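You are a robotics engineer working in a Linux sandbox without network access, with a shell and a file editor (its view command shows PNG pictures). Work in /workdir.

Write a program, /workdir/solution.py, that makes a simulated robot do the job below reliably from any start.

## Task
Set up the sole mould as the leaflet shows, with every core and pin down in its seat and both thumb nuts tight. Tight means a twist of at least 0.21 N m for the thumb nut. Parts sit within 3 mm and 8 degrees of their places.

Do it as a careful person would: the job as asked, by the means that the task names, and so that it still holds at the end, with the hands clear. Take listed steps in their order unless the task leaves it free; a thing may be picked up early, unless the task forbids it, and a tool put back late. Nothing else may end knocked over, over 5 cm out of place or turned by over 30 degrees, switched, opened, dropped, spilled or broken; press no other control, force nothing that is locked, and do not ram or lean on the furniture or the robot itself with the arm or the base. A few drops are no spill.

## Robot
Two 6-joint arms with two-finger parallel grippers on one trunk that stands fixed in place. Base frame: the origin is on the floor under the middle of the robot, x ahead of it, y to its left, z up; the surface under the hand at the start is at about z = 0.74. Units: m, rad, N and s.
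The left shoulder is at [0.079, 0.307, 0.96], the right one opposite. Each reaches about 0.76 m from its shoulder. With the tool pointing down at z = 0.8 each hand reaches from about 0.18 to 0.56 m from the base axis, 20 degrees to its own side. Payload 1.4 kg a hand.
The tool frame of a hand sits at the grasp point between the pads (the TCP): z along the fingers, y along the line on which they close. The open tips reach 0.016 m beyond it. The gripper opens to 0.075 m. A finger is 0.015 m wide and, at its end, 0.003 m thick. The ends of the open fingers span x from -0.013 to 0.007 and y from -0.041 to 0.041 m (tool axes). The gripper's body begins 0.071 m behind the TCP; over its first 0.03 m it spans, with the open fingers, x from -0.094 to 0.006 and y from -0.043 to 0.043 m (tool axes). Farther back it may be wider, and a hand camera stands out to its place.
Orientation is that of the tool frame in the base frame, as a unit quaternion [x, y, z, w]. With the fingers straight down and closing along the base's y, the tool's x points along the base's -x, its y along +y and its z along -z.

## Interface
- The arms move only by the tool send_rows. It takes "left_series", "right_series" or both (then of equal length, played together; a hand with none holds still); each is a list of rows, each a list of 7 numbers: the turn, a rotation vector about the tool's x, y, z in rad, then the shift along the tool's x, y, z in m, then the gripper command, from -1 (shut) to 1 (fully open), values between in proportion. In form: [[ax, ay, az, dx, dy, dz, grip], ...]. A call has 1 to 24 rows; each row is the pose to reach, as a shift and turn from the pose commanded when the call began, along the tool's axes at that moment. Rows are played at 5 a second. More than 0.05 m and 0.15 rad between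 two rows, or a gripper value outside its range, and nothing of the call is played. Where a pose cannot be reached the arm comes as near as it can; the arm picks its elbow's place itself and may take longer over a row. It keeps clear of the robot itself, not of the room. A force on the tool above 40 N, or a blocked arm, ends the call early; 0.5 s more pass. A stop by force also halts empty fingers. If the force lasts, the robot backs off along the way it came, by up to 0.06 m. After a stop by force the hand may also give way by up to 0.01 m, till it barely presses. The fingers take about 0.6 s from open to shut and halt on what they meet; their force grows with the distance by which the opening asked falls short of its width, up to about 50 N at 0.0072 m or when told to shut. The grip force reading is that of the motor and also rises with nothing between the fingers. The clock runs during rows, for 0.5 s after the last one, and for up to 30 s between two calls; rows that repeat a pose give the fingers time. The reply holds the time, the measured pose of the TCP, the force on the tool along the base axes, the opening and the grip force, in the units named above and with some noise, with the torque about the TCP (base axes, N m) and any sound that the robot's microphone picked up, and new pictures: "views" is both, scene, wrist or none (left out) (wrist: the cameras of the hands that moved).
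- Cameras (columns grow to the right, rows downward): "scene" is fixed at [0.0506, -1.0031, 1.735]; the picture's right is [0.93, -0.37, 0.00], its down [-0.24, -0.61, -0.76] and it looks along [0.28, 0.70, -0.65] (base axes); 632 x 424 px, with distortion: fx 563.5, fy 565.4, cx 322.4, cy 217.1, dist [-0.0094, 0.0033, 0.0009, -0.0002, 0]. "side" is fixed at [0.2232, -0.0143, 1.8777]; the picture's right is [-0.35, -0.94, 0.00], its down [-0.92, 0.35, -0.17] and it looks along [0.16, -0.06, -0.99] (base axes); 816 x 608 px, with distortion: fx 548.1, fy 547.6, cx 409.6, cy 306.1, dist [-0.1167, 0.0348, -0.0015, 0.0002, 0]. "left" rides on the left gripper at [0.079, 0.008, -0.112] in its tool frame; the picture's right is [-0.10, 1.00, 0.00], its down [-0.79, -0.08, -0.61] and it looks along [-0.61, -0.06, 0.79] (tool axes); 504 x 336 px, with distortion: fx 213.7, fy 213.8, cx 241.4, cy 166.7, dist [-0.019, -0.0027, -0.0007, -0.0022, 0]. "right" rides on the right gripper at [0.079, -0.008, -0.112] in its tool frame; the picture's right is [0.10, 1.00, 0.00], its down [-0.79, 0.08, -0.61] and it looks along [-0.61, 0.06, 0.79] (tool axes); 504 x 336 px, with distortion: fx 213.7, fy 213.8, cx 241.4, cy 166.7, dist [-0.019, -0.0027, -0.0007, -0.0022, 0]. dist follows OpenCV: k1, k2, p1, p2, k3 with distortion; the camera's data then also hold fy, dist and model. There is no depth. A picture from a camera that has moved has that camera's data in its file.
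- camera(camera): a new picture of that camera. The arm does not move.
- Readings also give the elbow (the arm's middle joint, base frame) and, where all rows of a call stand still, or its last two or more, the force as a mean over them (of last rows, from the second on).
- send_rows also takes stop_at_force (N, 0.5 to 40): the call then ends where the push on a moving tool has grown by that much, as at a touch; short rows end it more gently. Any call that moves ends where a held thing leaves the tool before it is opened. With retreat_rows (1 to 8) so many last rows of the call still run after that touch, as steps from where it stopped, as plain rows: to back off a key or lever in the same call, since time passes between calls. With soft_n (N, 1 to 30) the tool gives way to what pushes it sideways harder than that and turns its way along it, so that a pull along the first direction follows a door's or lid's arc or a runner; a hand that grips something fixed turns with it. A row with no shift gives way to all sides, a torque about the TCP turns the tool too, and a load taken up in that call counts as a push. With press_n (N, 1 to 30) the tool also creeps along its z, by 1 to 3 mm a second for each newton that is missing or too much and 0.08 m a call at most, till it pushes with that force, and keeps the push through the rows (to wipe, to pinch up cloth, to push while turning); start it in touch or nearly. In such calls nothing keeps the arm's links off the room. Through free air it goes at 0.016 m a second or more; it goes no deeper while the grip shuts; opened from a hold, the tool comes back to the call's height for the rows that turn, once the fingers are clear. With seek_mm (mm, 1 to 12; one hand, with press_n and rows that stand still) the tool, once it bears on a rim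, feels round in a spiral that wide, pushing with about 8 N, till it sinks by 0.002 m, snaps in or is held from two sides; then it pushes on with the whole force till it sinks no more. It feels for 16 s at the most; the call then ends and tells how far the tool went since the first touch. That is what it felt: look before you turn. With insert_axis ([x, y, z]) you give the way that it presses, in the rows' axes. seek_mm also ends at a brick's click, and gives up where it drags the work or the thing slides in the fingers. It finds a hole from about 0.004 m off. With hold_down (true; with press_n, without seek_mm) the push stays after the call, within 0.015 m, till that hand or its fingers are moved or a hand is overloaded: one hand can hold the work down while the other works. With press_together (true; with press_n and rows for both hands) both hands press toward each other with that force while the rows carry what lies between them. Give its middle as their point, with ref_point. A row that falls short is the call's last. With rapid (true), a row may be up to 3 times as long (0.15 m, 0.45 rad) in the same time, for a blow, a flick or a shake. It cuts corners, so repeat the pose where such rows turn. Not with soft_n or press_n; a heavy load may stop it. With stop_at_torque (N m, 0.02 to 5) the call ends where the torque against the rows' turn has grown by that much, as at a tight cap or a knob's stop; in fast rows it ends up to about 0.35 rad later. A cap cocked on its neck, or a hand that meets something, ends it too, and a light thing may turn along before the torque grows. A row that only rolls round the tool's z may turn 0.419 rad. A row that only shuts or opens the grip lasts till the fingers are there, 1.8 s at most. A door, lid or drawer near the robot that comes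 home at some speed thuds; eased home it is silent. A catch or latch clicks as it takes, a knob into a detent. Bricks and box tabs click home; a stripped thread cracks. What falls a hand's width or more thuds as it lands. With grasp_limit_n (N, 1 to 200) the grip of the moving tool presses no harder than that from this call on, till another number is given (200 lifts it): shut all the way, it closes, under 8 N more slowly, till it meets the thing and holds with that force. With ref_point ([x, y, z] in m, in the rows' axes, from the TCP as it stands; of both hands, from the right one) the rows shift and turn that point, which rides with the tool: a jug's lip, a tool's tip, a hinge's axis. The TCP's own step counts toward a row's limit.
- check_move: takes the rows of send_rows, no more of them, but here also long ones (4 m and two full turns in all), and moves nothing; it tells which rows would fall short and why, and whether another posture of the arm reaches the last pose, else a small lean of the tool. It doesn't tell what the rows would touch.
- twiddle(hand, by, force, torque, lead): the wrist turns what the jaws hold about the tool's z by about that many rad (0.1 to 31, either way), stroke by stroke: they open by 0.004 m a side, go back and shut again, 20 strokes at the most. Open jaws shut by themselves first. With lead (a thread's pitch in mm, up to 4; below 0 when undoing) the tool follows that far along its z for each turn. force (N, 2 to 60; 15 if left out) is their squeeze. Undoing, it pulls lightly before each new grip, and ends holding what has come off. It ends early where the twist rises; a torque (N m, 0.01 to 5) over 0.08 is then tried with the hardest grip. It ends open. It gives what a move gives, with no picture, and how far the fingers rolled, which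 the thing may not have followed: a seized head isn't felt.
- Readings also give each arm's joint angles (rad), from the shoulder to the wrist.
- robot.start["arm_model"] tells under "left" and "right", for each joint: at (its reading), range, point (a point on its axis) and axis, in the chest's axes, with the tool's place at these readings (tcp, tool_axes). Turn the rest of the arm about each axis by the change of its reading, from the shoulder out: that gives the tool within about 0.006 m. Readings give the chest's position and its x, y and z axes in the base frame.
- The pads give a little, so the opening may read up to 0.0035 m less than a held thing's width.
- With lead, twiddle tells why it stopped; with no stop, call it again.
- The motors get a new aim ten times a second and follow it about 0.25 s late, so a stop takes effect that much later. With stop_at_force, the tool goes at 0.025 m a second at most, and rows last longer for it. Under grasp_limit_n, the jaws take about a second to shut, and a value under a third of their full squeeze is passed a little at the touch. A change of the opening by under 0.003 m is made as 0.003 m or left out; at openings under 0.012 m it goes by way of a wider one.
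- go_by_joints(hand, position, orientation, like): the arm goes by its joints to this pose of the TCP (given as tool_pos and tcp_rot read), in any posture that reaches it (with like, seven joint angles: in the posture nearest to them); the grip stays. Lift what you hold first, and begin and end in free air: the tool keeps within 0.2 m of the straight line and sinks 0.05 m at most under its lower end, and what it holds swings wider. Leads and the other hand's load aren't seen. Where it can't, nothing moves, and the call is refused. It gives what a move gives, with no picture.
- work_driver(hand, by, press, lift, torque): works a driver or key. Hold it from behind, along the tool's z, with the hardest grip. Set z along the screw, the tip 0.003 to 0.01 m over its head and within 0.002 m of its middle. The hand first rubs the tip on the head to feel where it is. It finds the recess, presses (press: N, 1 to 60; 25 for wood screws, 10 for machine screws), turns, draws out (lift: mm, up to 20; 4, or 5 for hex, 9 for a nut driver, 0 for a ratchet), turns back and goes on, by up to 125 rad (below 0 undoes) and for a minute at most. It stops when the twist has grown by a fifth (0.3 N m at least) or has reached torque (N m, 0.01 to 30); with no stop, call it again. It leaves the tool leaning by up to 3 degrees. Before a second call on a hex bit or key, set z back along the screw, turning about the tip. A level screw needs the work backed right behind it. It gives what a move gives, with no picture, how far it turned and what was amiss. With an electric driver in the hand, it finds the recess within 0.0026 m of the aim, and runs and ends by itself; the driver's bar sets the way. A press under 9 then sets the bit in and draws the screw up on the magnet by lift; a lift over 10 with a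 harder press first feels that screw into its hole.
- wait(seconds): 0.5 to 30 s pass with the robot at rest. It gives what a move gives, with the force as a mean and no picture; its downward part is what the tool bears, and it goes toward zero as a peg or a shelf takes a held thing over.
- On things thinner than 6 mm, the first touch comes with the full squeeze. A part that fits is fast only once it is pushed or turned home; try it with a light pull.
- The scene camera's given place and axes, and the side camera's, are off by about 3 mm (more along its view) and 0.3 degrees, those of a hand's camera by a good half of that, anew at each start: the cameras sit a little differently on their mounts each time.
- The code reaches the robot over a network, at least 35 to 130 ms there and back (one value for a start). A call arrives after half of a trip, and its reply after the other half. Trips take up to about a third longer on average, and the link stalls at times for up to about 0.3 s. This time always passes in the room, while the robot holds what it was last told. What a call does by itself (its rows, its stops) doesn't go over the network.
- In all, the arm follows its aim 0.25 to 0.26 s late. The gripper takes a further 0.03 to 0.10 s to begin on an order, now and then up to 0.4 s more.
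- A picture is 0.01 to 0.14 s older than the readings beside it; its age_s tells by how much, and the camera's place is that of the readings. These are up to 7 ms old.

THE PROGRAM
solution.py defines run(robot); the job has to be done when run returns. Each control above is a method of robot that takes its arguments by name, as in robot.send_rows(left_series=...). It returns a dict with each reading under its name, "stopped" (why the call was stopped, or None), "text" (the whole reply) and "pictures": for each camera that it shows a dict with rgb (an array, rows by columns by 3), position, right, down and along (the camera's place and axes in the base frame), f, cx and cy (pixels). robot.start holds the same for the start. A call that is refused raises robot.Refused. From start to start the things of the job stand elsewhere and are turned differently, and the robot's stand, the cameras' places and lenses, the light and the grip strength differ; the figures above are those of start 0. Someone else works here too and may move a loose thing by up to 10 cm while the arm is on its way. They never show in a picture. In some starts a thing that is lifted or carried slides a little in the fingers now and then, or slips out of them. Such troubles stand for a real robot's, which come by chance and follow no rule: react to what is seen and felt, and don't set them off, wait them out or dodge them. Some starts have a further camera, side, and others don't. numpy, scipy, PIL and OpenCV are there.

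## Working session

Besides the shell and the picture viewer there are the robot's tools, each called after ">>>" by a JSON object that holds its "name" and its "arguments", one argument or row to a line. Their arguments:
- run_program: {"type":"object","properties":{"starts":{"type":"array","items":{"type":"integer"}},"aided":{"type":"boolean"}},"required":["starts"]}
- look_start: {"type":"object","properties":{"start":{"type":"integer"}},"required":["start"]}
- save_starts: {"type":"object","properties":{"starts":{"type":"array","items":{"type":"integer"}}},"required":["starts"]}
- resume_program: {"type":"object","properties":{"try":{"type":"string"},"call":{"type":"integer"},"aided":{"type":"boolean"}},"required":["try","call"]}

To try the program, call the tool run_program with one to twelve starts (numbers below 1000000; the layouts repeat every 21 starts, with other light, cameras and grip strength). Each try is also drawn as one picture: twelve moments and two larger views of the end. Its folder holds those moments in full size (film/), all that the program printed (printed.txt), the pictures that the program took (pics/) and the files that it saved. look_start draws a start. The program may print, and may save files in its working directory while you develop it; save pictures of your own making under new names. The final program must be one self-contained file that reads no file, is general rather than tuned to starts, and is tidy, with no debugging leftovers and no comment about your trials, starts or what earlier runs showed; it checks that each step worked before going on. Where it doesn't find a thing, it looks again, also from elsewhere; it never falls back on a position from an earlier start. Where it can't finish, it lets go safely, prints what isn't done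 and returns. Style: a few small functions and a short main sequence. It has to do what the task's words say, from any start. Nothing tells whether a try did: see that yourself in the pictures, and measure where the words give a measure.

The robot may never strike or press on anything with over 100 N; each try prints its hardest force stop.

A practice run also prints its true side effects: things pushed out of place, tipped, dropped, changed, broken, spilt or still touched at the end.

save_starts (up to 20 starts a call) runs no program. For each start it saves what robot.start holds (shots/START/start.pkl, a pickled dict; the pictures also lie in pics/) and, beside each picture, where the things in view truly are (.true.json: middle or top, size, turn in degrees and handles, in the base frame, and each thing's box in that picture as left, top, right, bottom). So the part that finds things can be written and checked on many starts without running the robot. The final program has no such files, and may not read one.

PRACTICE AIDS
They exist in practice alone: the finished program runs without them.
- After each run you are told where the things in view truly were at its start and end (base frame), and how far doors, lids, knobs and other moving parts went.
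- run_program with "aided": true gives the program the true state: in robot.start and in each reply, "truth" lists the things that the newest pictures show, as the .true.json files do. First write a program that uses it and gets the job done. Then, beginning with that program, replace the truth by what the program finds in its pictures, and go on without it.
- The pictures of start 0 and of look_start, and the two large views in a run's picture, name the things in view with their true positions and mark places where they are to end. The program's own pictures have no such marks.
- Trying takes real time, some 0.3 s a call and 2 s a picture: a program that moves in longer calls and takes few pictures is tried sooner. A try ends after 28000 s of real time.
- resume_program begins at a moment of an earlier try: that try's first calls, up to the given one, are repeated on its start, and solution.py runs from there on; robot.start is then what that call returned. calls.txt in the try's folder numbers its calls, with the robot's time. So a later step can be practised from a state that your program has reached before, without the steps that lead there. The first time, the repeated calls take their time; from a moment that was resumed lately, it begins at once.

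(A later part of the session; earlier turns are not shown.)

```bash
cd /workdir; cat src/job.py
```

```text
# ---------------------------------------------------------------- finding things

FAINT = 20  # the least evidence for a fallen part, in pixels of outline


def rise(arm, height=CARRY):
    if arm.place[2] < height - 0.015:
        arm.glide(pose(UP * (height - arm.place[2])) @ arm.T)


def park(arm):
    home = inverse(arm.hand, pose([0.3, 0.42 * SIDE[arm.hand], TABLE + 0.19], tool_turn(0, 0)))
    if np.abs(arm.q - home).max() > 0.1:
        rise(arm)
        arm.swing(home)


def travel(world, arm, q):
    """Takes an arm to a posture above the things, with the other arm out of its way."""
    for other in world.arms:
        if other is not arm:
            park(other)
    rise(arm)
    arm.swing(q)


def hover_over(world, arm, tool, height=CARRY):
    travel(world, arm, arm.solve_near(pose(UP * (height - tool[2, 3])) @ tool))


def views_of(world, point, distance, bearings):
    """Takes the nearer hand's camera round a point, and gives the views that it gets to."""
    arm, views = nearer_arm(world, point), []
    postures = [viewpoint(arm, np.r_[point[:2], TABLE + 0.02], distance, bearing) for bearing in bearings]
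    arm.jaws = WIDEST
    for q in dict.fromkeys(tuple(q) for q in postures if q is not None):
        travel(world, arm, np.array(q))
        views.append(world.look(arm)[0])
    return views


def survey(world, point, things, bearing=None):
    """Looks over the table round a point, for those things whose place isn't known."""
    for view, thing in product(views_of(world, point, 0.28, [bearing]), things):
        if thing.local is None:
            world.seek(nearer_arm(world, point), view, thing)


def examine(world, part, point, spots):
    """Looks at a point from three sides, for a part that has fallen round there or into one of the spots.
    Gives the likeliest way that it lies, if any, and the evidence for it: none unless the views agree."""
    kind, layers, heights = part.kind, [*part.kind.layers, *part.kind.marks], world.heights()
    views = views_of(world, point, 0.17 + kind.rim[:, 1].max(), (-95, 0, 95))
    options, found = [(spot, kind.match) for spot in spots], [(0, 0, None)]
    for T in [T for view in views for T in world.detect(view, part, 0.003, 0.4)[:8]]:
        options.append((replace(part, local=T), kind.match))
        leaning = triangulate(views, layers, T)
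        if len(views) > 1 and is_propped(heights, apply(leaning, kind.middle)):
            options.append((replace(part, local=leaning), kind.match + 0.12))
    for spot, enough in options if views else []:
        floor = (world.floor(spot.place) - 0.001) * kind.round
        fits = [match(view, layers, spot.T, PLANAR * [0.003, 0.003, 0.05], floor, world.outlines(view)) for view in views]
        scores = np.array([score - enough - np.sum((T[:3, 3] - spot.place) ** 2) / 0.012 ** 2 for score, _, T in fits])
        evidence = (scores + 0.1) * [length for _, length, _ in fits] / max(part.losses_at(spot.place), 1)
        note("option", thing=part.name, T=spot.T, spot=spot.parent and spot.parent.name, scores=scores, lengths=np.array([f[1] for f in fits]) / 1000, free=enough - kind.match)  # dev
        agreed = np.median(scores) > -0.08 and evidence.sum() > FAINT
        found.append((evidence.sum() * agreed, evidence.max(), spot))
    evidence, _, spot = max(found, key=lambda find: find[:2])
    return spot, evidence


def hints(world, thing):
    """Places to look for a thing: where it was, where the fixed cameras suggest, and all over the table."""
    yield from thing.trail[:1] + thing.trail[1:][-2:]
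    for name in sorted(set(world.robot.start["pictures"]) - set(SIDE), reverse=True):
        for arm in world.arms:
            park(arm)
        view = View(world.robot.camera(camera=name)["pictures"][name])
        yield from (T[:3, 3] for T in world.detect(view, thing, 0.005, np.inf)[:1])
    yield from np.array(list(product([0.62, 0.4], [0.28, 0, -0.36])))


def nearer_arm(world, place):
    return min(world.arms, key=lambda arm: np.linalg.norm(arm.base[:2] - place[:2]))


def locate(world, thing):
    """Finds a thing that stands on the table."""
    for bearing in (None, -60, 60):
        for point in hints(world, thing):
            survey(world, point, [thing], bearing)
            if thing.known:
                return
    raise Missing("it is nowhere to be seen")


def locate_fallen(world, part, spots):
    """Finds a part that may have fallen, maybe into one of the spots. A glimpse of it is followed up from close by.
    A faint find, or one far from where the part was, counts only if no better one turns up."""
    best, most = None, 0
    for point in hints(world, part):
        for _ in range(3):
            spot, evidence = examine(world, part, point, spots)
            if not spot:
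                break
            off, point = np.linalg.norm(spot.place[:2] - point[:2]), spot.place
            evidence /= max(1, min(np.linalg.norm(point - lost) for lost in part.trail) / 0.25)
            if evidence > most or (evidence and np.linalg.norm(point - best.place) < 0.04):
                best, most = spot, max(evidence, most)
            if off < (0.05 if evidence else 0.02):
                break
        if most > 1.7 * FAINT:
            break
    if not best:
        raise Missing("it is nowhere to be seen")
    world.put(part, best.T)
    part.parent, part.local = best.parent, best.local
    note("found", thing=part.name, T=best.T, spot=best.parent and best.parent.name, most=most)  # dev


def calibrate(world, arm):
    """Looks at the plate from several sides, to learn the errors of an arm."""
    side, count = SIDE[arm.hand], 0
    for x, y, z, heading, lean in [(-10, 3, 15, -20, 0), (-6, 3, 10, 75, -15), (-2, 2, 9, -20, 35), (-8, 5, 10, -120, -10)]:
        place = world.plate.place + np.array([x, y * side, z]) / 100 + UP * PLATE_TOP
        travel(world, arm, arm.solve_near(pose(place, tool_turn(heading * side * DEG, lean * DEG))))
        count += world.plate in world.look(arm)[1]
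    if count < 2:
        raise Trouble(f"the {arm.hand} hand doesn't see the plate")


def get_bearings(world):
    for arm in world.arms:
        arm.anchor()
    locate(world, world.plate)
    for arm in world.arms[::-1]:
        calibrate(world, arm)
        survey(world, np.array([0.55, 0.33 * SIDE[arm.hand]]), world.things)


# ---------------------------------------------------------------- taking and setting down

def best_step(J, error):
    """The joint steps that leave the least error, given how unsure a step of each joint is."""
    options = []
    for chosen in map(np.array, product((0, 1), repeat=6)):
        A = J * chosen
        dq = np.linalg.solve(A.T @ A + np.eye(6) / 0.1 ** 2, A.T @ error)
        options.append((np.sum((error - A @ dq) ** 2) + np.sum((A * KICK_SCATTER) ** 2) / 2 + 9e9 * (not chosen.any()), dq))
    return min(options, key=lambda option: option[0])[1]


def trim(arm, measure, weights, tries=12):
    """Nudges an arm until the weighted error that measure gives is within one, or at least not far from that."""
    extra = np.zeros((2, 6))
    for left in range(tries, -1, -1):
        point, error = measure()
        note("trim", error=error, weighted=weights @ error)  # dev
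        if np.abs(weights @ error).max() < max(1, 3 - left / 2):
            return
        if np.abs(extra).max() > 0.04:
            break
        dq = best_step(weights @ jacobian(arm.hand, arm.q, point), weights @ error)
        dq = np.clip(dq, np.minimum(Q_MIN - arm.q, 0), np.maximum(Q_MAX - arm.q, 0))
        before, way = arm.q, (np.int32(dq > 0), np.arange(6))
        if np.abs(dq).max() > 0.03:
            dq *= min(1, 0.15 / np.abs(dq).max())
            arm.follow([before + dq * share for share in eased(0)])
        else:
            arm.nudge(dq, extra[way] * (dq != 0))
            note("nudge", dq=dq, got=arm.q - before, extra=extra[way] * (dq != 0), hand=arm.hand, q=before, held=arm.held and arm.held.name)  # dev
            extra[way] += np.clip((dq - (arm.q - before)) / KICK_GAIN / 2, -0.01, 0.01) * (dq != 0)
    arm.anchor()
    arm.jams.append(arm.T)
    raise Trouble("the hand can't be lined up")


def confirm(world, arm, part):
    """Makes sure with a hand's camera that a part still lies where it did.
    One that has been lost and found again at the same place is only hard to see from here."""
    carrier, (view, seen) = part.carrier, world.look(arm)
    mistaken = not carrier.handled and world.twin_odds(view, carrier) > 1.05
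    if mistaken or not (carrier in seen or carrier.losses_at(carrier.place)):
        carrier.lose()
        raise Trouble("it is not where it was")


def squared(grasp, frame):
    """The pose of a part in the tool, once the jaws have centred the frame of its grip and set it square."""
    now = grasp @ frame
    return twist(np.r_[0, -now[1, 3], 0, np.cross(now[:3, 1], [0, 1, 0])], now[:3, 3]) @ grasp


def take(world, part, carry):
    """Grips a part and lifts it."""
    arm = carry.arm
    arm.jaws = carry.opening
    hover_over(world, arm, part.T @ carry.hold)
    for height in (0.028, 0):
        confirm(world, arm, part)
        tool = part.T @ carry.hold
        arm.glide(pose(UP * height) @ tool)

    def measure():
        confirm(world, arm, part)
        if np.linalg.norm(difference(part.T @ carry.hold, tool)[:3]) > 0.01:
            arm.jams.append(arm.T)
            raise Trouble("it has moved")
        return arm.place, difference(part.T @ carry.hold, arm.T)

    axes = np.array([np.cross(tool[:3, 1], UP), tool[:3, 1], UP])
    trim(arm, measure, np.kron(np.eye(2), axes) / np.array([[0.0025, 0.0025, 0.002, 0.025, 0.03, 0.04]]).T, 10)
    arm.set_jaws(0)
    part.handled = True
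    if abs(arm.opening - carry.grip[3]) > 0.005:
        part.lose()
        arm.set_jaws(carry.opening)
        raise Trouble("the jaws didn't close on it")
    world.look(arm)
    arm.held, arm.origin, arm.grasp = part, replace(part), squared(inv(arm.T) @ part.T, grip_frame(part.kind, carry.grip))
    if part.parent is world.rack:
        world.put(world.rack, world.rack.T, 0.003)
    part.trail, part.parent, part.local = (part.place,), arm, arm.grasp
    note("took", thing=part.name, local=part.local)  # dev
    arm.glide(pose(UP * 0.025) @ arm.T, 0.004)
    check_hold(world, arm)
    rise(arm, CARRY + 0.01)


def check_hold(world, arm, slides=()):
    """Looks at the things round a hand, and at how its part sits in the fingers. Tells whether it sits as it did."""
    part = arm.held
    view, _ = world.look(arm)
    before = arm.T @ arm.grasp
    T, share = settle(view, part.kind, before, world.floor(part.place), slides)
    slid = bool(slides) and before[2, 3] - T[2, 3] > 0.002
    note("inhand", thing=part.name, share=share, by=difference(T, before))  # dev
    if share > 0.35 and (slid or not part.kind.round):
        part.local = inv(arm.T) @ T
        if slid:
            arm.grasp = part.local
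            note("slid", thing=part.name, near=0, far=share, by=difference(T, before))  # dev
    return share > 0.5 and not slid


def bring(world, arm, goal):
    """Carries the held part to above its goal, keeping it on this side of the plate's far edge."""
    part, plate = arm.held, world.plate.T
    rise(arm, CARRY + 0.01)
    beyond = apply(inv(plate) @ part.T, part.kind.rim)[:, 1].max() - 0.125
    if beyond > 0:
        arm.glide(pose(-plate[:3, 1] * beyond) @ arm.T, 0.02)
    hover_over(world, arm, goal.T @ inv(part.local), CARRY + 0.01)


def let_go(arm):
    arm.held = None
    arm.set_jaws(arm.opening + 0.012)
    rise(arm)


def lay_down(world, arm, goal):
    """Sets the held part on the table. Unless it stands upright, it may roll and has to be found again."""
    part = arm.held
    check_hold(world, arm, SLIDES)
    arm.glide(pose(UP * 0.012) @ goal.T @ inv(part.local))
    arm.glide(pose(UP * -0.003) @ goal.T @ inv(part.local), 0.004)
    world.put(part, twist(PLANAR @ PLANAR.T @ difference(part.T, goal.T), goal.place) @ goal.T)
    let_go(arm)
    if goal.T[2, 2] < 0.999:
        part.lose()


# ---------------------------------------------------------------- seating a part

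SLIDES = (-0.003, -0.006, -0.009)


def lead_error(part, seat, height=0.0):
    """The leading point of a held part, and how it has to move to stand so high over its seat."""
    lead = pose(part.kind.lead)
    now = part.T @ lead
    return now[:3, 3], difference(pose(UP * height) @ seat.T @ lead, now)


def gap(T, seat):
    """How far a part at a pose stands above its seat, where it does most."""
    return (apply(T, seat.kind.rim) - apply(seat.T, seat.kind.rim))[:, 2].max()


def sits_in(world, view, seat):
    """Tells whether a picture shows a part down in a seat."""
    T, share = settle(view, seat.kind, seat.T, world.floor(seat.place) + 0.002, (0.004, 0.008, 0.012))
    note("sits", thing=seat.name, share=share, gap=gap(T, seat))  # dev
    return share > 0.42 and gap(T, seat) < 0.0025


def enter(world, arm, seat):
    """Lines the held part up over its seat and lowers it by the shoulder alone, so that no other joint can jump."""
    part, depth = arm.held, seat.kind.depth
    arc = jacobian(arm.hand, arm.solve(seat.T @ inv(part.local)), apply(seat.T, part.kind.lead + UP * depth))[:3, 1]
    shear = np.eye(6)
    shear[:2, 2] = -arc[:2] / arc[2]

    def measure():
        check_hold(world, arm)
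        point, error = lead_error(part, seat, depth)
        return point, error + np.r_[arc / arc[2] * HOVER, 0, 0, 0]

    arm.glide(pose(arc / arc[2] * HOVER + UP * depth) @ seat.T @ inv(part.local))
    yaw = 0.1 if part.kind.round else 0.008 if depth > 0.02 else 0.02
    trim(arm, measure, shear / np.array([[0.0006, 0.0006, 0.0035, 0.025, 0.025, yaw]]).T, 15)
    fall = lead_error(part, seat, depth - 0.007)[1][2]
    arm.follow([arm.q + np.eye(6)[1] * fall / arc[2] * share for share in eased(2)], 0.5)


def press_home(world, arm, seat):
    """Works the held part down into its seat. Tells whether it got there."""
    part = arm.held
    note("lowered", thing=part.name, error=lead_error(part, seat)[1])  # dev
    for push in (2, 5, 8):
        arm.wiggle(pose(UP * lead_error(part, seat)[1][2]) @ arm.T, push)
        check_hold(world, arm)
        error = lead_error(part, seat)[1]
        note("pushed", thing=part.name, error=error, gap=gap(part.T, seat))  # dev
        if gap(part.T, seat) < 0.0025 and np.linalg.norm(error[:2]) < 0.003:
            return True
        if gap(part.T, seat) > seat.kind.depth - 0.002:
            break
    return False


def insert(world, arm, seat):
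    """Puts the held part down in its seat and lets go."""
    part = arm.held
    for farther in (0, 1, -1, 2, -2) if part.kind.round else (0, 0, 0):
        if not check_hold(world, arm, SLIDES) and part.kind.mass > 0.25:
            raise Trouble("it has shifted in the fingers")
        if farther:  # the camera can hardly tell how far off a small part is
            part.local = pose((arm.grasp - arm.mount)[:3, 3] * farther / 100) @ arm.grasp
        enter(world, arm, seat)
        if press_home(world, arm, seat):
            part.parent, part.local = seat.parent, seat.local
            let_go(arm)
            if not sits_in(world, world.look(arm)[0], seat):
                part.lose()
                raise Trouble("it doesn't sit in its seat")
            return
        arm.glide(pose(UP * 0.03) @ arm.T, 0.006)
    raise Trouble("it doesn't go into its seat")


def deliver(world, arm, goal):
    bring(world, arm, goal)
    (lay_down if goal.parent is None else insert)(world, arm, goal)


def flat_hand(world, arm, part, length, leans, tip):
    """Finds how to lay a hand on its side, with the lower fingertip at a place by a part, and to draw it back.
    Gives the pose of the tool on the part and the way that it points; both are None where the arm falls short."""
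    heights, body, ways = world.heights([part]), part.body, [(np.inf, None, None)]
    for lean, side, turn in product(leans, (1, -1), (0, 15 * DEG)):
        heading = heading_to(arm, part.place) - side * turn
        R, away = tool_turn(heading, lean) @ rot(UP * side * np.pi / 2), rot(UP * heading)[:, 0]
        ahead, height = tip(((body - body.mean(0)) @ away).max())
        lower = np.array([PAD[0], (arm.jaws / 2 + 0.002) * np.sign(-R[2, 1]), 0.015])
        tool = pose(np.r_[body.mean(0)[:2], height] + away * ahead - R @ lower, R)
        short = np.linalg.norm(arm.model(arm.solve_near(tool))[0][:3, 3] - tool[:3, 3])
        if short < 0.005 and all(is_clear(pose(UP * 0.002 - away * length * k) @ tool, heights, arm.jaws) for k in (0, 0.5, 1)):
            ways.append((lean + 100 * short - 0.1 * side * SIDE[arm.hand], inv(part.T) @ tool, away))
    return min(ways, key=lambda way: way[0])[1:]


def drag(world, part):
    """Draws a part that no grip reaches nearer: hooked by its far edge, or else pinched by its near rim.
    Tells whether it could."""
    arm, top = nearer_arm(world, part.place), part.body[:, 2].max()
    arm.jaws, length = 0, np.linalg.norm((part.place - arm.base)[:2]) - (0.48 if stance_of(part.T) else 0.6)
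    hold, away = flat_hand(world, arm, part, length, np.arange(50, 71, 4) * DEG, lambda radius: (radius + 0.009, top - 0.004))
    pinch = hold is None and part.kind is NUT and stance_of(part.T) != 1
    if pinch:
        arm.jaws, length = 0.022, 0.05
        hold, away = flat_hand(world, arm, part, length, [66 * DEG], lambda radius: (0.006 - radius, TABLE))
    if hold is None or length < 0.03:
        return False
    note("drag", lean=np.arccos(-hold[2, 2]) / DEG, pinch=pinch)  # dev

    def move(back, up, push=0.0):
        arm.glide(pose(UP * up - away * back) @ part.T @ hold, 0.008, push)

    hover_over(world, arm, part.T @ hold)
    confirm(world, arm, part)
    move(0.012 * pinch, 0.025)
    world.look(arm)
    move(0.012 * pinch, 0.01)
    move(0.012 * pinch, -0.002, 1.5)
    if pinch:
        move(0, -0.002, 1)
        arm.set_jaws(0, 8)
        move(length, 0.002)
        arm.set_jaws(0.022)
        move(length + 0.015, 0.002)
    else:
        move(length, -0.002, 1.5 + 15 * part.kind.mass)
    part.carrier.lose(-away * length)
    return True


def shove(world, part):
    """Pushes a part that is hemmed in toward open ground, with the fingers shut. Tells whether it could."""
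    heights, body, middle = world.heights([part]), np.vstack([part.body, part.place]), apply(part.T, part.kind.middle)
    arm, ways = nearer_arm(world, middle), []
    for way, heading, lean in product(TURNS, TURNS[::2], LEANS[[0, 7, -1]]):
        along, R = rot(UP * way)[:, 0], tool_turn(heading, lean)
        tool = pose(middle + along * (((body - middle) @ along).min() - 0.01) - UP * 0.002 - R[:, 2] * 0.015, R)
        steps = np.linspace(0 * along, 0.035 * along, 6)
        blocked = np.mean(height_at(heights, body + steps[:, None]) > body[:, 2] + 0.002)
        cost = 30 * blocked + 0.3 * along[0] + max(strain(arm, pose(step) @ tool, heights, 0) for step in steps)
        ways.append((cost, inv(part.T) @ tool, steps[-1]))
    cost, hold, shift = min(ways, key=lambda way: way[0])
    if cost == np.inf or part.parent:
        return False
    note("shove", shift=shift, cost=cost, tool=part.T @ hold)  # dev
    arm.jaws = 0
    hover_over(world, arm, part.T @ hold)
    for step in (UP * 0.025, 0 * UP, shift):
        world.look(arm)
        arm.glide(pose(step) @ part.T @ hold, 0.006)
    part.lose(shift)
    return True


# ---------------------------------------------------------------- turning the nuts

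PITCH = 0.00125
SWEEP = 92 * DEG
NUT_DOWN = PLATE_TOP + RING_TOP
TWIST, TIGHT = 0.55, 0.35   # N m: what the wrist tries, and what the nut has to withstand of it


def withstands_twist(arm):
    """Twists the nut between the jaws in small steps, and tells whether it no longer gives."""
    twists = []
    for _ in range(6):
        before = arm.q[5]
        arm.send([arm.rest(arm.q) + np.eye(6)[5] * (BAND + TWIST / STIFFNESS)] * 3)
        note("twist", turned=arm.q[5] - before, lag=arm.aim - arm.q)  # dev
        twists.append(TWIST - (arm.q[5] - before) * STIFFNESS[5])
        if twists[-1] < TIGHT / 2:
            return False
    return np.mean(twists[1:]) > TIGHT


def tighten(world, nut):
    """Spins a nut down its stud, stroke by stroke with a light grip, and then twists it tight."""
    arm = nearer_arm(world, nut.place)
    outward, down = heading_to(arm, nut.place), replace(nut, local=flat(*nut.local[:2, 3], NUT_DOWN))

    def tool(turn):
        return pose(down.place - UP * 0.001) @ hold_pose(NUT, (0, 0, outward + turn), 13 * DEG)

    def stroke(end, push=0.0):
        start = np.angle(complex(arm.T[1, 1], -arm.T[0, 1]) * np.exp(-1j * outward))
        arm.follow([arm.solve_near(tool(start + (end - start) * share)) for share in eased(abs(end - start) / 0.26)], push)

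    def measure():
        world.look(arm)
        return arm.place, difference(tool(SWEEP), arm.T)

    arm.jaws = 0.043
    hover_over(world, arm, tool(SWEEP))
    for height in (0.03, 0):
        world.look(arm)
        arm.glide(pose(UP * height) @ tool(SWEEP))
    for _ in range(20):
        trim(arm, measure, np.diag(1 / np.array([0.003, 0.003, 0.002, 0.04, 0.04, 0.3])), 7)
        arm.set_jaws(0)
        if arm.opening < 0.02:
            nut.lose()
            let_go(arm)
            raise Trouble("it has come off its stud")
        tight = withstands_twist(arm)
        if not tight:
            arm.set_jaws(0, 12)
            stroke(-SWEEP, 1)
        note("stroke", torque=(arm.aim - arm.q - BAND)[5] * STIFFNESS[5], opening=arm.opening)  # dev
        arm.set_jaws(0.043)
        nut.local = flat(*nut.local[:2, 3], max(nut.local[2, 3] - PITCH * SWEEP / np.pi, NUT_DOWN))
        if tight:
            break
        stroke(SWEEP)
    rise(arm)
    if not (tight and sits_in(world, world.look(arm)[0], down)):
        raise Trouble("it doesn't get tight")


# ---------------------------------------------------------------- the job


def advance(world, parts, seat):
    """Takes one of several like parts a step toward a seat."""
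    for arm in world.arms:
        rise(arm)
        if arm.held:
            return deliver(world, arm, arm.origin)
    for part in parts:
        if part.handled and part.local is None:
            return locate_fallen(world, part, [spot for spot in (part.hole, seat) if spot and spot.known])
        if not part.known:
            return locate(world, part.carrier)
    parts = sorted(parts, key=lambda part: (not part.handled, part.place[0]))
    for part in parts:
        carry = plan_carry(world, part, seat, stance_of(part.T))
        if carry.arm:
            note("plan", thing=part.name, hand=carry.arm.hand, grip=carry.grip, hold=carry.hold, cost=carry.cost, final=carry.goal.parent is world.plate)  # dev
            take(world, part, carry)
            return deliver(world, carry.arm, carry.goal)
    if not any(move(world, part) for move in (drag, shove) for part in parts):
        parts[0].carrier.lose()
        raise Trouble("no grip reaches it")


def fill(world, seat):
    """Brings a part to a seat, and begins anew where a step goes amiss."""
    parts = [part for part in world.parts if part.kind is seat.kind and part.parent is not world.plate]
    why = "it can't be brought within reach"
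    for _ in range(24):
        try:
            for part in parts:
                if part.parent is world.plate:
                    return tighten(world, part) if part.kind is NUT else None
            advance(world, parts, seat)
        except (Trouble, world.robot.Refused) as trouble:
            note("trouble", thing=seat.name, text=str(trouble))  # dev
            why = trouble
            if isinstance(trouble, Missing):
                break
    raise Trouble(why)


def clear_away(world):
    """Puts back what a hand still holds and takes both hands out of the way."""
    for arm in world.arms:
        with suppress(Trouble, world.robot.Refused):
            if arm.held:
                deliver(world, arm, arm.origin)
        with suppress(Trouble, world.robot.Refused):
            if arm.held:
                deliver(world, arm, Thing("", None, None, flat(*clear_spot(world, world.heights()), TABLE, yaw_of(arm.held.T))))
        with suppress(Trouble, world.robot.Refused):
            park(arm)


def run(robot):
    robot = logged(robot)  # dev
    world = World(robot)
    to_do = list(world.seats)
    try:
        get_bearings(world)
        while to_do:
            fill(world, to_do[0])
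            to_do.pop(0)
        print("The mould is set up.")
    except (Trouble, robot.Refused) as trouble:
        print(f"Stopped at the {to_do[0].name}: {trouble}. Not done: {', '.join(seat.name for seat in to_do)}.")
    clear_away(world)
```

```bash
cd /workdir; cat src/kin.py src/shapes.py
```

```text
"""Sets up the sole mould: cores, stamps, pins, bush, rings and thumb nuts, in the leaflet's order.

Parts are found by matching their outlines in the pictures. The same matches teach a Kalman filter how far each
hand lies from where it is read. The soft joints are driven with their friction and their load allowed for.
"""
from contextlib import suppress
from dataclasses import dataclass, replace
from functools import lru_cache
from itertools import product

import cv2
import numpy as np
from scipy import fft
from scipy.spatial.transform import Rotation

UP = np.array([0.0, 0.0, 1.0])
DEG = np.pi / 180
TABLE = 0.74


class Trouble(Exception):
    """A step did not work."""


class Missing(Trouble):
    """A thing can't be found anywhere."""


# ---------------------------------------------------------------- poses and kinematics

def unit(v):
    return v / np.linalg.norm(v, axis=-1, keepdims=True)


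def rot(v):
    return cv2.Rodrigues(np.asarray(v, float))[0]


def rotvec(R):
    return Rotation.from_matrix(R).as_rotvec()


def pose(p=(0, 0, 0), R=np.eye(3)):
    T = np.eye(4)
    T[:3, :3], T[:3, 3] = R, p
    return T


def flat(x=0.0, y=0.0, z=0.0, yaw=0.0):
    return pose([x, y, z], rot(UP * yaw))


def yaw_of(T):
    return np.arctan2(T[1, 0], T[0, 0])


def stance_of(T):
    """0 for upright, 1 for lying on its side, 2 for standing on its head."""
    return int(T[2, 2] < 0.7) + int(T[2, 2] < -0.7)


def inv(T):
    return pose(-T[:3, :3].T @ T[:3, 3], T[:3, :3].T)


def apply(T, points):
    return np.asarray(points, float) @ T[:3, :3].T + T[:3, 3]


def twist(x, centre):
    """The motion of a shift x[:3] and a turn x[3:] about a centre."""
    R = rot(x[3:])
    return pose(centre + x[:3] - R @ centre, R)


def difference(A, B):
    """The shift and turn, in the base frame, from pose B to pose A."""
    return np.r_[A[:3, 3] - B[:3, 3], rotvec(A[:3, :3] @ B[:3, :3].T)]


def lever(offset):
    """Refers a small shift and turn to a point that lies this far off."""
    M = np.eye(6)
    M[:3, 3:] = np.cross(np.eye(3), offset).T
    return M


def tool_turn(heading, lean):
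    """Tool axes with level jaws: the fingers lean from straight down toward the heading."""
    return rot([0, 0, heading]) @ rot([0, np.pi - lean, 0])


SIDE = {"left": 1, "right": -1}
UPPER, FORE, FORE_BEND = 0.264, np.hypot(0.245, 0.06), np.arctan2(0.06, 0.245)
LINKS = np.array([[0.06, 0.3, 0.96], [0.02, 0, 0], [0, 0, UPPER], [0.245, 0, 0.06], [0.074, 0, 0], [0, 0, 0]])
AXES = np.eye(3)[[2, 1, 1, 1, 2, 0]]
FLANGE = pose([0.1663, 0, -0.044], rot([0, np.pi / 2, 0]))
Q_MIN = np.array([-2.0, -1.5, -0.98, -1.535, -1.535, -2.059])  # a straighter elbow shakes
Q_MAX = np.array([2.0, 2.05, 1.48, 1.535, 1.535, 2.059])


def joints_from_reading(hand, angles):
    a, s = angles, SIDE[hand]
    return np.array([-s * a[0], a[1], a[3] - np.pi / 2, a[4], s * (a[5] - np.pi / 2), -s * a[6]])


def joint_frames(hand, q):
    T, frames = np.eye(4), []
    for link, axis, angle in zip(LINKS * [1, SIDE[hand], 1], AXES, q):
        T = T @ pose(link, rot(axis * angle))
        frames.append(T)
    return np.array(frames)


def forward(hand, q):
    return joint_frames(hand, q)[-1] @ FLANGE


def inverse(hand, T):
    """Joint angles for a tool pose; the elbow comes out straight where the pose is too far off."""
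    W = T @ inv(FLANGE)
    p = W[:3, 3] - LINKS[0] * [1, SIDE[hand], 1]
    yaw = np.arctan2(p[1], p[0])
    R = rot([0, 0, -yaw]) @ W[:3, :3]
    pitch = np.arctan2(-R[2, 0], R[0, 0])
    r = np.hypot(p[0], p[1]) - LINKS[1, 0] - LINKS[4, 0] * np.cos(pitch)
    z = p[2] + LINKS[4, 0] * np.sin(pitch)
    bend = np.arccos(np.clip((r * r + z * z - UPPER ** 2 - FORE ** 2) / (2 * UPPER * FORE), -1, 1))
    shoulder = np.arctan2(r, z) - np.arctan2(FORE * np.sin(bend), UPPER + FORE * np.cos(bend))
    elbow = bend - np.pi / 2 + FORE_BEND
    swing = np.arcsin(np.clip(R[1, 0], -1, 1))
    return np.array([yaw, shoulder, elbow, pitch - shoulder - elbow, swing, np.arctan2(-R[1, 2], R[1, 1])])


def leeway(q):
    """How far the joints are from the nearest end of their range."""
    return min(np.min(q - Q_MIN), np.min(Q_MAX - q))


def jacobian(hand, q, point):
    """Columns: how each joint shifts a point that rides with the tool, and turns the tool."""
    frames = joint_frames(hand, q)
    axes = np.einsum("kij,kj->ki", frames[:, :3, :3], AXES)
    return np.vstack([np.cross(axes, point - frames[:, :3, 3]).T, axes.T])


def read_joints(hand, reply):
    """The joint angles, refined by the finer readings of the tool and the elbow."""
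    q = joints_from_reading(hand, reply[hand + "_joint angles"])
    T, elbow = forward(hand, q), joint_frames(hand, q)[2, :3, 3]
    read = pose(reply[hand + "_tool_pos"], Rotation.from_quat(reply[hand + "_tcp_rot"]).as_matrix())
    A = np.vstack([np.eye(6), jacobian(hand, q, T[:3, 3]), jacobian(hand, q, elbow)[:3] * [1, 1, 0, 0, 0, 0]])
    b = np.r_[np.zeros(6), difference(read, T), reply[hand + "_elbow"] - elbow]
    weight = np.repeat([1, 1, 5, 1, 5], 3)
    return q + np.linalg.lstsq(A * weight[:, None], b * weight, rcond=None)[0]


# ---------------------------------------------------------------- the parts

def curve(mm):
    """A smooth closed outline along control points in millimetres."""
    p = np.reshape(mm, (-1, 2)) / 1000
    t = np.arange(4)[:, None, None] / 4
    weights = [(1 - t) ** 3, 3 * t ** 3 - 6 * t ** 2 + 4, -3 * t ** 3 + 3 * t ** 2 + 3 * t + 1, t ** 3]
    return sum(w / 6 * np.roll(p, 1 - k, 0) for k, w in enumerate(weights)).swapaxes(0, 1).reshape(-1, 2)


def circle(radius, x=0.0, y=0.0):
    """A round outline, from millimetres."""
    a = np.linspace(0, 2 * np.pi, 16 if radius < 8 else 32, endpoint=False)
    return (np.c_[np.cos(a), np.sin(a)] * radius + [x, y]) / 1000


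def box(width, length, corner, x=0.0, y=0.0):
    """A box outline with round corners, from millimetres."""
    a = np.linspace(0, np.pi / 2, 5) + np.arange(4)[:, None] * np.pi / 2
    signs = np.array([[[1, 1]], [[-1, 1]], [[-1, -1]], [[1, -1]]])
    arcs = np.dstack([np.cos(a), np.sin(a)]) * corner + signs * [width / 2 - corner, length / 2 - corner]
    sides = [np.linspace(p, q, int(np.hypot(*(q - p)) / 4) + 3)[1:-1] for p, q in zip(arcs[:, -1], np.roll(arcs[:, 0], -1, 0))]
    return (np.vstack([np.vstack(pair) for pair in zip(arcs, sides)]) + [x, y]) / 1000


def mirrored(outline):
    return (outline * [-1, 1])[::-1]


def lifted(outline, z):
    return np.c_[outline, np.full(len(outline), z)]


def moved(edges, T):
    return np.hstack([apply(T, edges[:, :3]), edges[:, 3:6] @ T[:3, :3].T, edges[:, 6:9] @ T[:3, :3].T, edges[:, 9:]])


@dataclass
class Layer:
    """A slab of a part. Its ink is a mix of colours that is higher inside the outlines than outside.
    Shiny walls don't show where they mirror the floor."""
    outlines: list
    bottom: float
    top: float
    ink: tuple
    walls: bool = True

    def __post_init__(self):
        rims, rows, rise = [], [], (self.top - self.bottom) / 7
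        for line in self.outlines:
            along = lifted(np.roll(line, -1, 0) - np.roll(line, 1, 0), 0) / 2
            out = unit(np.cross(along, UP))
            up, ink, faces = UP + 0 * out, self.ink + 0 * out, [unit(out + np.roll(out, k, 0)) for k in (1, -1)]
            lines = [(self.top, along, out + up, up, out), (self.bottom, along, out - up, -up, out)]
            lines += [(self.bottom + rise * (k + 0.5), up * rise, out, *faces) for k in range(7)]
            rows += [np.hstack([lifted(line, z), step, away, ink, a, b]) for z, step, away, a, b in lines]
            rims.append(np.hstack([lifted(line, 0), along, out, ink]))
        self.rim, self.samples = np.vstack(rims), np.vstack(rows)

    def upper(self, T):
        """The height, in the part's frame, of the face that points up."""
        return self.top if T[2, 2] > 0 else self.bottom

    def rim_only(self, T):
        return not self.walls and abs(T[2, 2]) > 0.9

    def contour(self, T, eye):
        """Edges at a pose, as seen from a point: rows of place, step along the edge, outward direction and ink."""
        if self.rim_only(T):
            return moved(self.rim, T @ pose(UP * self.upper(T)))
        ray, faces = unit(apply(inv(T), eye) - self.samples[:, None, :3]), self.samples[:, 12:].reshape(-1, 2, 3)
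        facing = (ray * faces).sum(2)
        shown = (facing > 0) & (self.walls or (2 * facing[..., None] * faces - ray) @ T[2, :3] > -0.15)
        return moved(self.samples[shown[:, 0] != shown[:, 1], :12], T)

    def mirrored(self):
        return replace(self, outlines=[mirrored(line) for line in self.outlines])

    def shifted(self, by):
        return replace(self, outlines=[line + by[:2] for line in self.outlines], bottom=self.bottom + by[2], top=self.top + by[2])


@dataclass(eq=False)
class Kind:
    """A sort of part, in its own frame: the origin is under its middle and y points to the toe."""
    layers: list
    grips: tuple = ()       # x, y, heading of the hand, width between the jaws
    tips: float = 0.0       # height of the fingertips on it
    depth: float = 0.0      # how far it goes down after it has met its seat
    mass: float = 0.0
    round: bool = False
    lead: tuple = (0, 0, 0)  # the point that meets the seat first
    twins: tuple = ()       # the turns, in degrees, at which its mirror image looks much like it
    match: float = 0.58     # the share of its outline that has to show where it is expected
    marks: tuple = ()       # further layers, which tell its upper side from the lower one

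    @property
    def rim(self):
        return lifted(self.layers[0].outlines[0], self.layers[0].top)

    @property
    def middle(self):
        return UP * self.layers[0].top * 0.65

    def tilted(self, tilt):
        """Its pose on a floor, tilted toward its flatter side. Where its shank is in the way, that sticks in a hole."""
        head, R = self.layers[0], rot([-tilt if self.rim[:, 1].mean() > 0.001 else tilt, 0, 0])
        lowest = min((lifted(head.outlines[0], z) @ R[2]).min() for z in (head.bottom, head.top))
        return pose([0, -R[1, 2] * head.top / 2, -lowest], R) if tilt else np.eye(4)

    def mirrored(self):
        grips = tuple((-x, y, np.pi - heading, width) for x, y, heading, width in self.grips)
        return replace(self, layers=[layer.mirrored() for layer in self.layers], grips=grips)


def across(x, y, heading, width):
    """The two grips at a place, from millimetres and degrees."""
    return tuple((x / 1000, y / 1000, (heading + half) * DEG, width / 1000) for half in (0, 180))


def all_round(width):
    return sum((across(0, 0, heading, width) for heading in range(0, 180, 15)), ())


def both_sides(*outlines):
    return [*outlines, *map(mirrored, outlines)]


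UNSEEN, DARK, WARM, STEEL, BRASS = (0, 0, 0), (-0.33, -0.33, -0.33), (0.7, 0, -0.7), (0, -0.2, 1.0), (-0.3, 1.2, -1.15)
GREY, SILVER, BLACK, SOOT, COOL = (0.9, -1.2, 0.3), (1.0, -0.3, 0), (0.2, -1.0, 0.3), (-0.9, -0.1, 0.3), (0, -1.0, 1.0)
SOLE_X, STUD_Y, PLATE_TOP, RING_TOP, STUD_TOP = 68.9, -102.2, 0.032, 0.012, 0.0245
SOLE = curve([-0.2, -82.4, 9.6, -80.9, 18.5, -76.4, 25.4, -69.3, 29.9, -60.6, 31.1, -50.9, 30.9, -41.2, 30.7, -31.7,
              29.9, -22.2, 31.1, -12.7, 31.8, -3.2, 32, 6.3, 32.6, 15.8, 36.5, 24.6, 38.8, 33.9, 38.5, 43.6, 39, 53.1,
              38, 62.7, 33.8, 71.5, 27.5, 78.8, 19.6, 84.4, 10.8, 88.5, 1.5, 91, -8.1, 91.9, -17.9, 91.9, -27.2, 88.4,
              -33.7, 80.9, -37.3, 71.6, -38.5, 62, -38.8, 52.4, -38.4, 42.8, -38.7, 33.3, -36.1, 24, -32.4, 15.1,
              -31.9, 5.6, -31.9, -4, -30.4, -13.5, -25.9, -22.5, -29.2, -31.9, -31.2, -41.3, -31, -50.9, -30, -60.5,
              -25.4, -69.3, -18.5, -76.3, -10, -80.7])
RING_RIM = curve([0, -119.9, 11, -116.3, 17.5, -106.9, 16.8, -95.5, 23.6, -87.1, 32.5, -80.7, 38.5, -71.7, 42.8, -61.7,
                  43.7, -50.8, 43.8, -40.2, 43.1, -29.6, 43, -19, 44.3, -8.5, 44.8, 2.1, 44.9, 12.7, 49.2, 22.5,
                  51.4, 33.1, 51.2, 44, 51.7, 54.7, 50.6, 65.5, 46.3, 75.5, 41.3, 84.9, 45.3, 95.4, 47.1, 107.3,
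                  37.9, 116, 25.8, 116.1, 18.4, 106.8, 8.5, 103, -2.2, 105, -12.9, 105, -23.8, 104.3, -33.6, 99.7,
                  -41.5, 92.6, -46.8, 83.4, -50, 73.4, -51.3, 62.9, -51.5, 52.3, -51.1, 41.8, -51.3, 31.2, -48.3, 21.1,
                  -44.8, 11.1, -44.5, 0.2, -44.7, -10.5, -40, -20.5, -42.1, -31.3, -44.1, -41.8, -43.6, -52.4,
                  -42.5, -62.9, -38.2, -72.3, -32.4, -80.8, -23.6, -87.1, -16.8, -95.4, -17.4, -107.1, -11, -116.3])
HEEL_RIM = curve([0, -19.8, 8, -18.1, 14.9, -13.6, 19.2, -6.5, 20.2, 1.5, 20, 7.9, 20.1, 14.8, 19.5, 18, 15.8, 18.3,
                  7.9, 18.2, 0, 18.3, -7.9, 18.2, -15.8, 18.3, -19.5, 18, -20.1, 14.8, -20, 7.9, -20.2, 1.5,
                  -19.2, -6.5, -14.9, -13.6, -8, -18.1])
TOE_RIM = curve([0, -26.8, 10.8, -26.7, 19.7, -26.8, 24.4, -26.4, 26.6, -20.9, 27, -11.8, 27.2, -2, 26.8, 6.9,
                 21.6, 15.2, 13.5, 20.8, 4, 25.5, -5.9, 26.9, -15, 27.4, -21.7, 23.7, -26.1, 15, -26.7, 4.9,
                 -26.6, -4.9, -26.6, -13.8, -26.1, -20.6, -24.4, -26.5, -18.7, -26.8, -9.8, -26.7])

PLATE = Kind([
    Layer([box(280.4, 256.5, 9)], 0, PLATE_TOP, GREY, False),
    Layer(both_sides(SOLE + [SOLE_X / 1000, 0], box(20.8, 5, 0.3, 18.4, -24.1)), 0.0324, 0.0324, DARK, False),
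    Layer(both_sides(circle(3.72, SOLE_X - 20, 7.8), circle(3.72, SOLE_X + 20, 7.8), circle(6.85, SOLE_X, -18.2))
          + [circle(7.11, 0, -24.1)], PLATE_TOP, PLATE_TOP, DARK, False),
    Layer(both_sides(circle(4, SOLE_X, STUD_Y), circle(4.5, SOLE_X + 32.2, 101.7)), PLATE_TOP, PLATE_TOP + STUD_TOP, UNSEEN),
    Layer(both_sides(box(24, 36, 1, 46, 146)), 0, 0.017, UNSEEN)],
    match=0.45)
RACK = Kind([
    Layer([box(74.3, 170.4, 4)], 0, 0.02, WARM, False),
    Layer(both_sides(circle(6.9, 20, -62), circle(3.8, 20, -18), circle(3.8, 20, 22)) + [circle(7.1, 0, 64)], 0.02, 0.02, DARK, False)],
    twins=(180,), match=0.45)
HEEL = Kind([Layer([HEEL_RIM], 0.002, 0.021, WARM)], across(0, 6, 90, 41) + across(0, 0, 0, 38), 0.01, 0.006, 0.22,
            marks=(Layer([box(11, 11, 1, 0, 1.8)], 0.021, 0.021, SILVER, False),))
TOE = Kind([Layer([TOE_RIM], 0.002, 0.019, WARM)], across(0, -3, 90, 55) + across(-8, 0, 0, 54) + across(-1.5, -4.5, 128, 60.5),
           0.009, 0.006, 0.41, twins=(0, 90, 180, 270), marks=(Layer([box(11, 11, 1, 0, -1.2)], 0.019, 0.019, SILVER, False),))
STAMP = Kind([Layer([circle(8.2)], 0.0145, 0.029, BRASS), Layer([circle(6.5)], 0.002, 0.0145, BRASS)],
             all_round(17), 0.017, 0.014, 0.045, True, match=0.5)
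PIN = Kind([Layer([circle(5.65)], 0.0145, 0.03, SOOT), Layer([circle(3.5)], 0.0015, 0.0145, DARK)],
           all_round(12), 0.017, 0.014, 0.02, True)
BUSH = Kind([Layer([circle(13)], 0.014, 0.028, STEEL, False), Layer([circle(5.6)], 0, 0.014, STEEL, False),
             Layer([circle(3.5)] * 2, 0.028, 0.028, DARK, False)], all_round(26), 0.017, 0.014, 0.08, True, match=0.45)
RING = Kind([Layer([RING_RIM, SOLE[::-1], circle(4.6, 0, STUD_Y)[::-1], circle(5.2, 32.2, 101.7)[::-1]],
                   0, RING_TOP, SILVER, False)],
            across(37.3, -14, 86, 13), 0.0025, STUD_TOP, 0.27, False, (0, STUD_Y / 1000, 0))
NUT = Kind([Layer([circle(14.4)], 0.004, 0.015, BLACK), Layer([circle(8.5)], 0, 0.004, BLACK),
            Layer([circle(4)], 0, 0.015, DARK, False)], all_round(29.5), 0.004, 0.005, 0.045, True)
```

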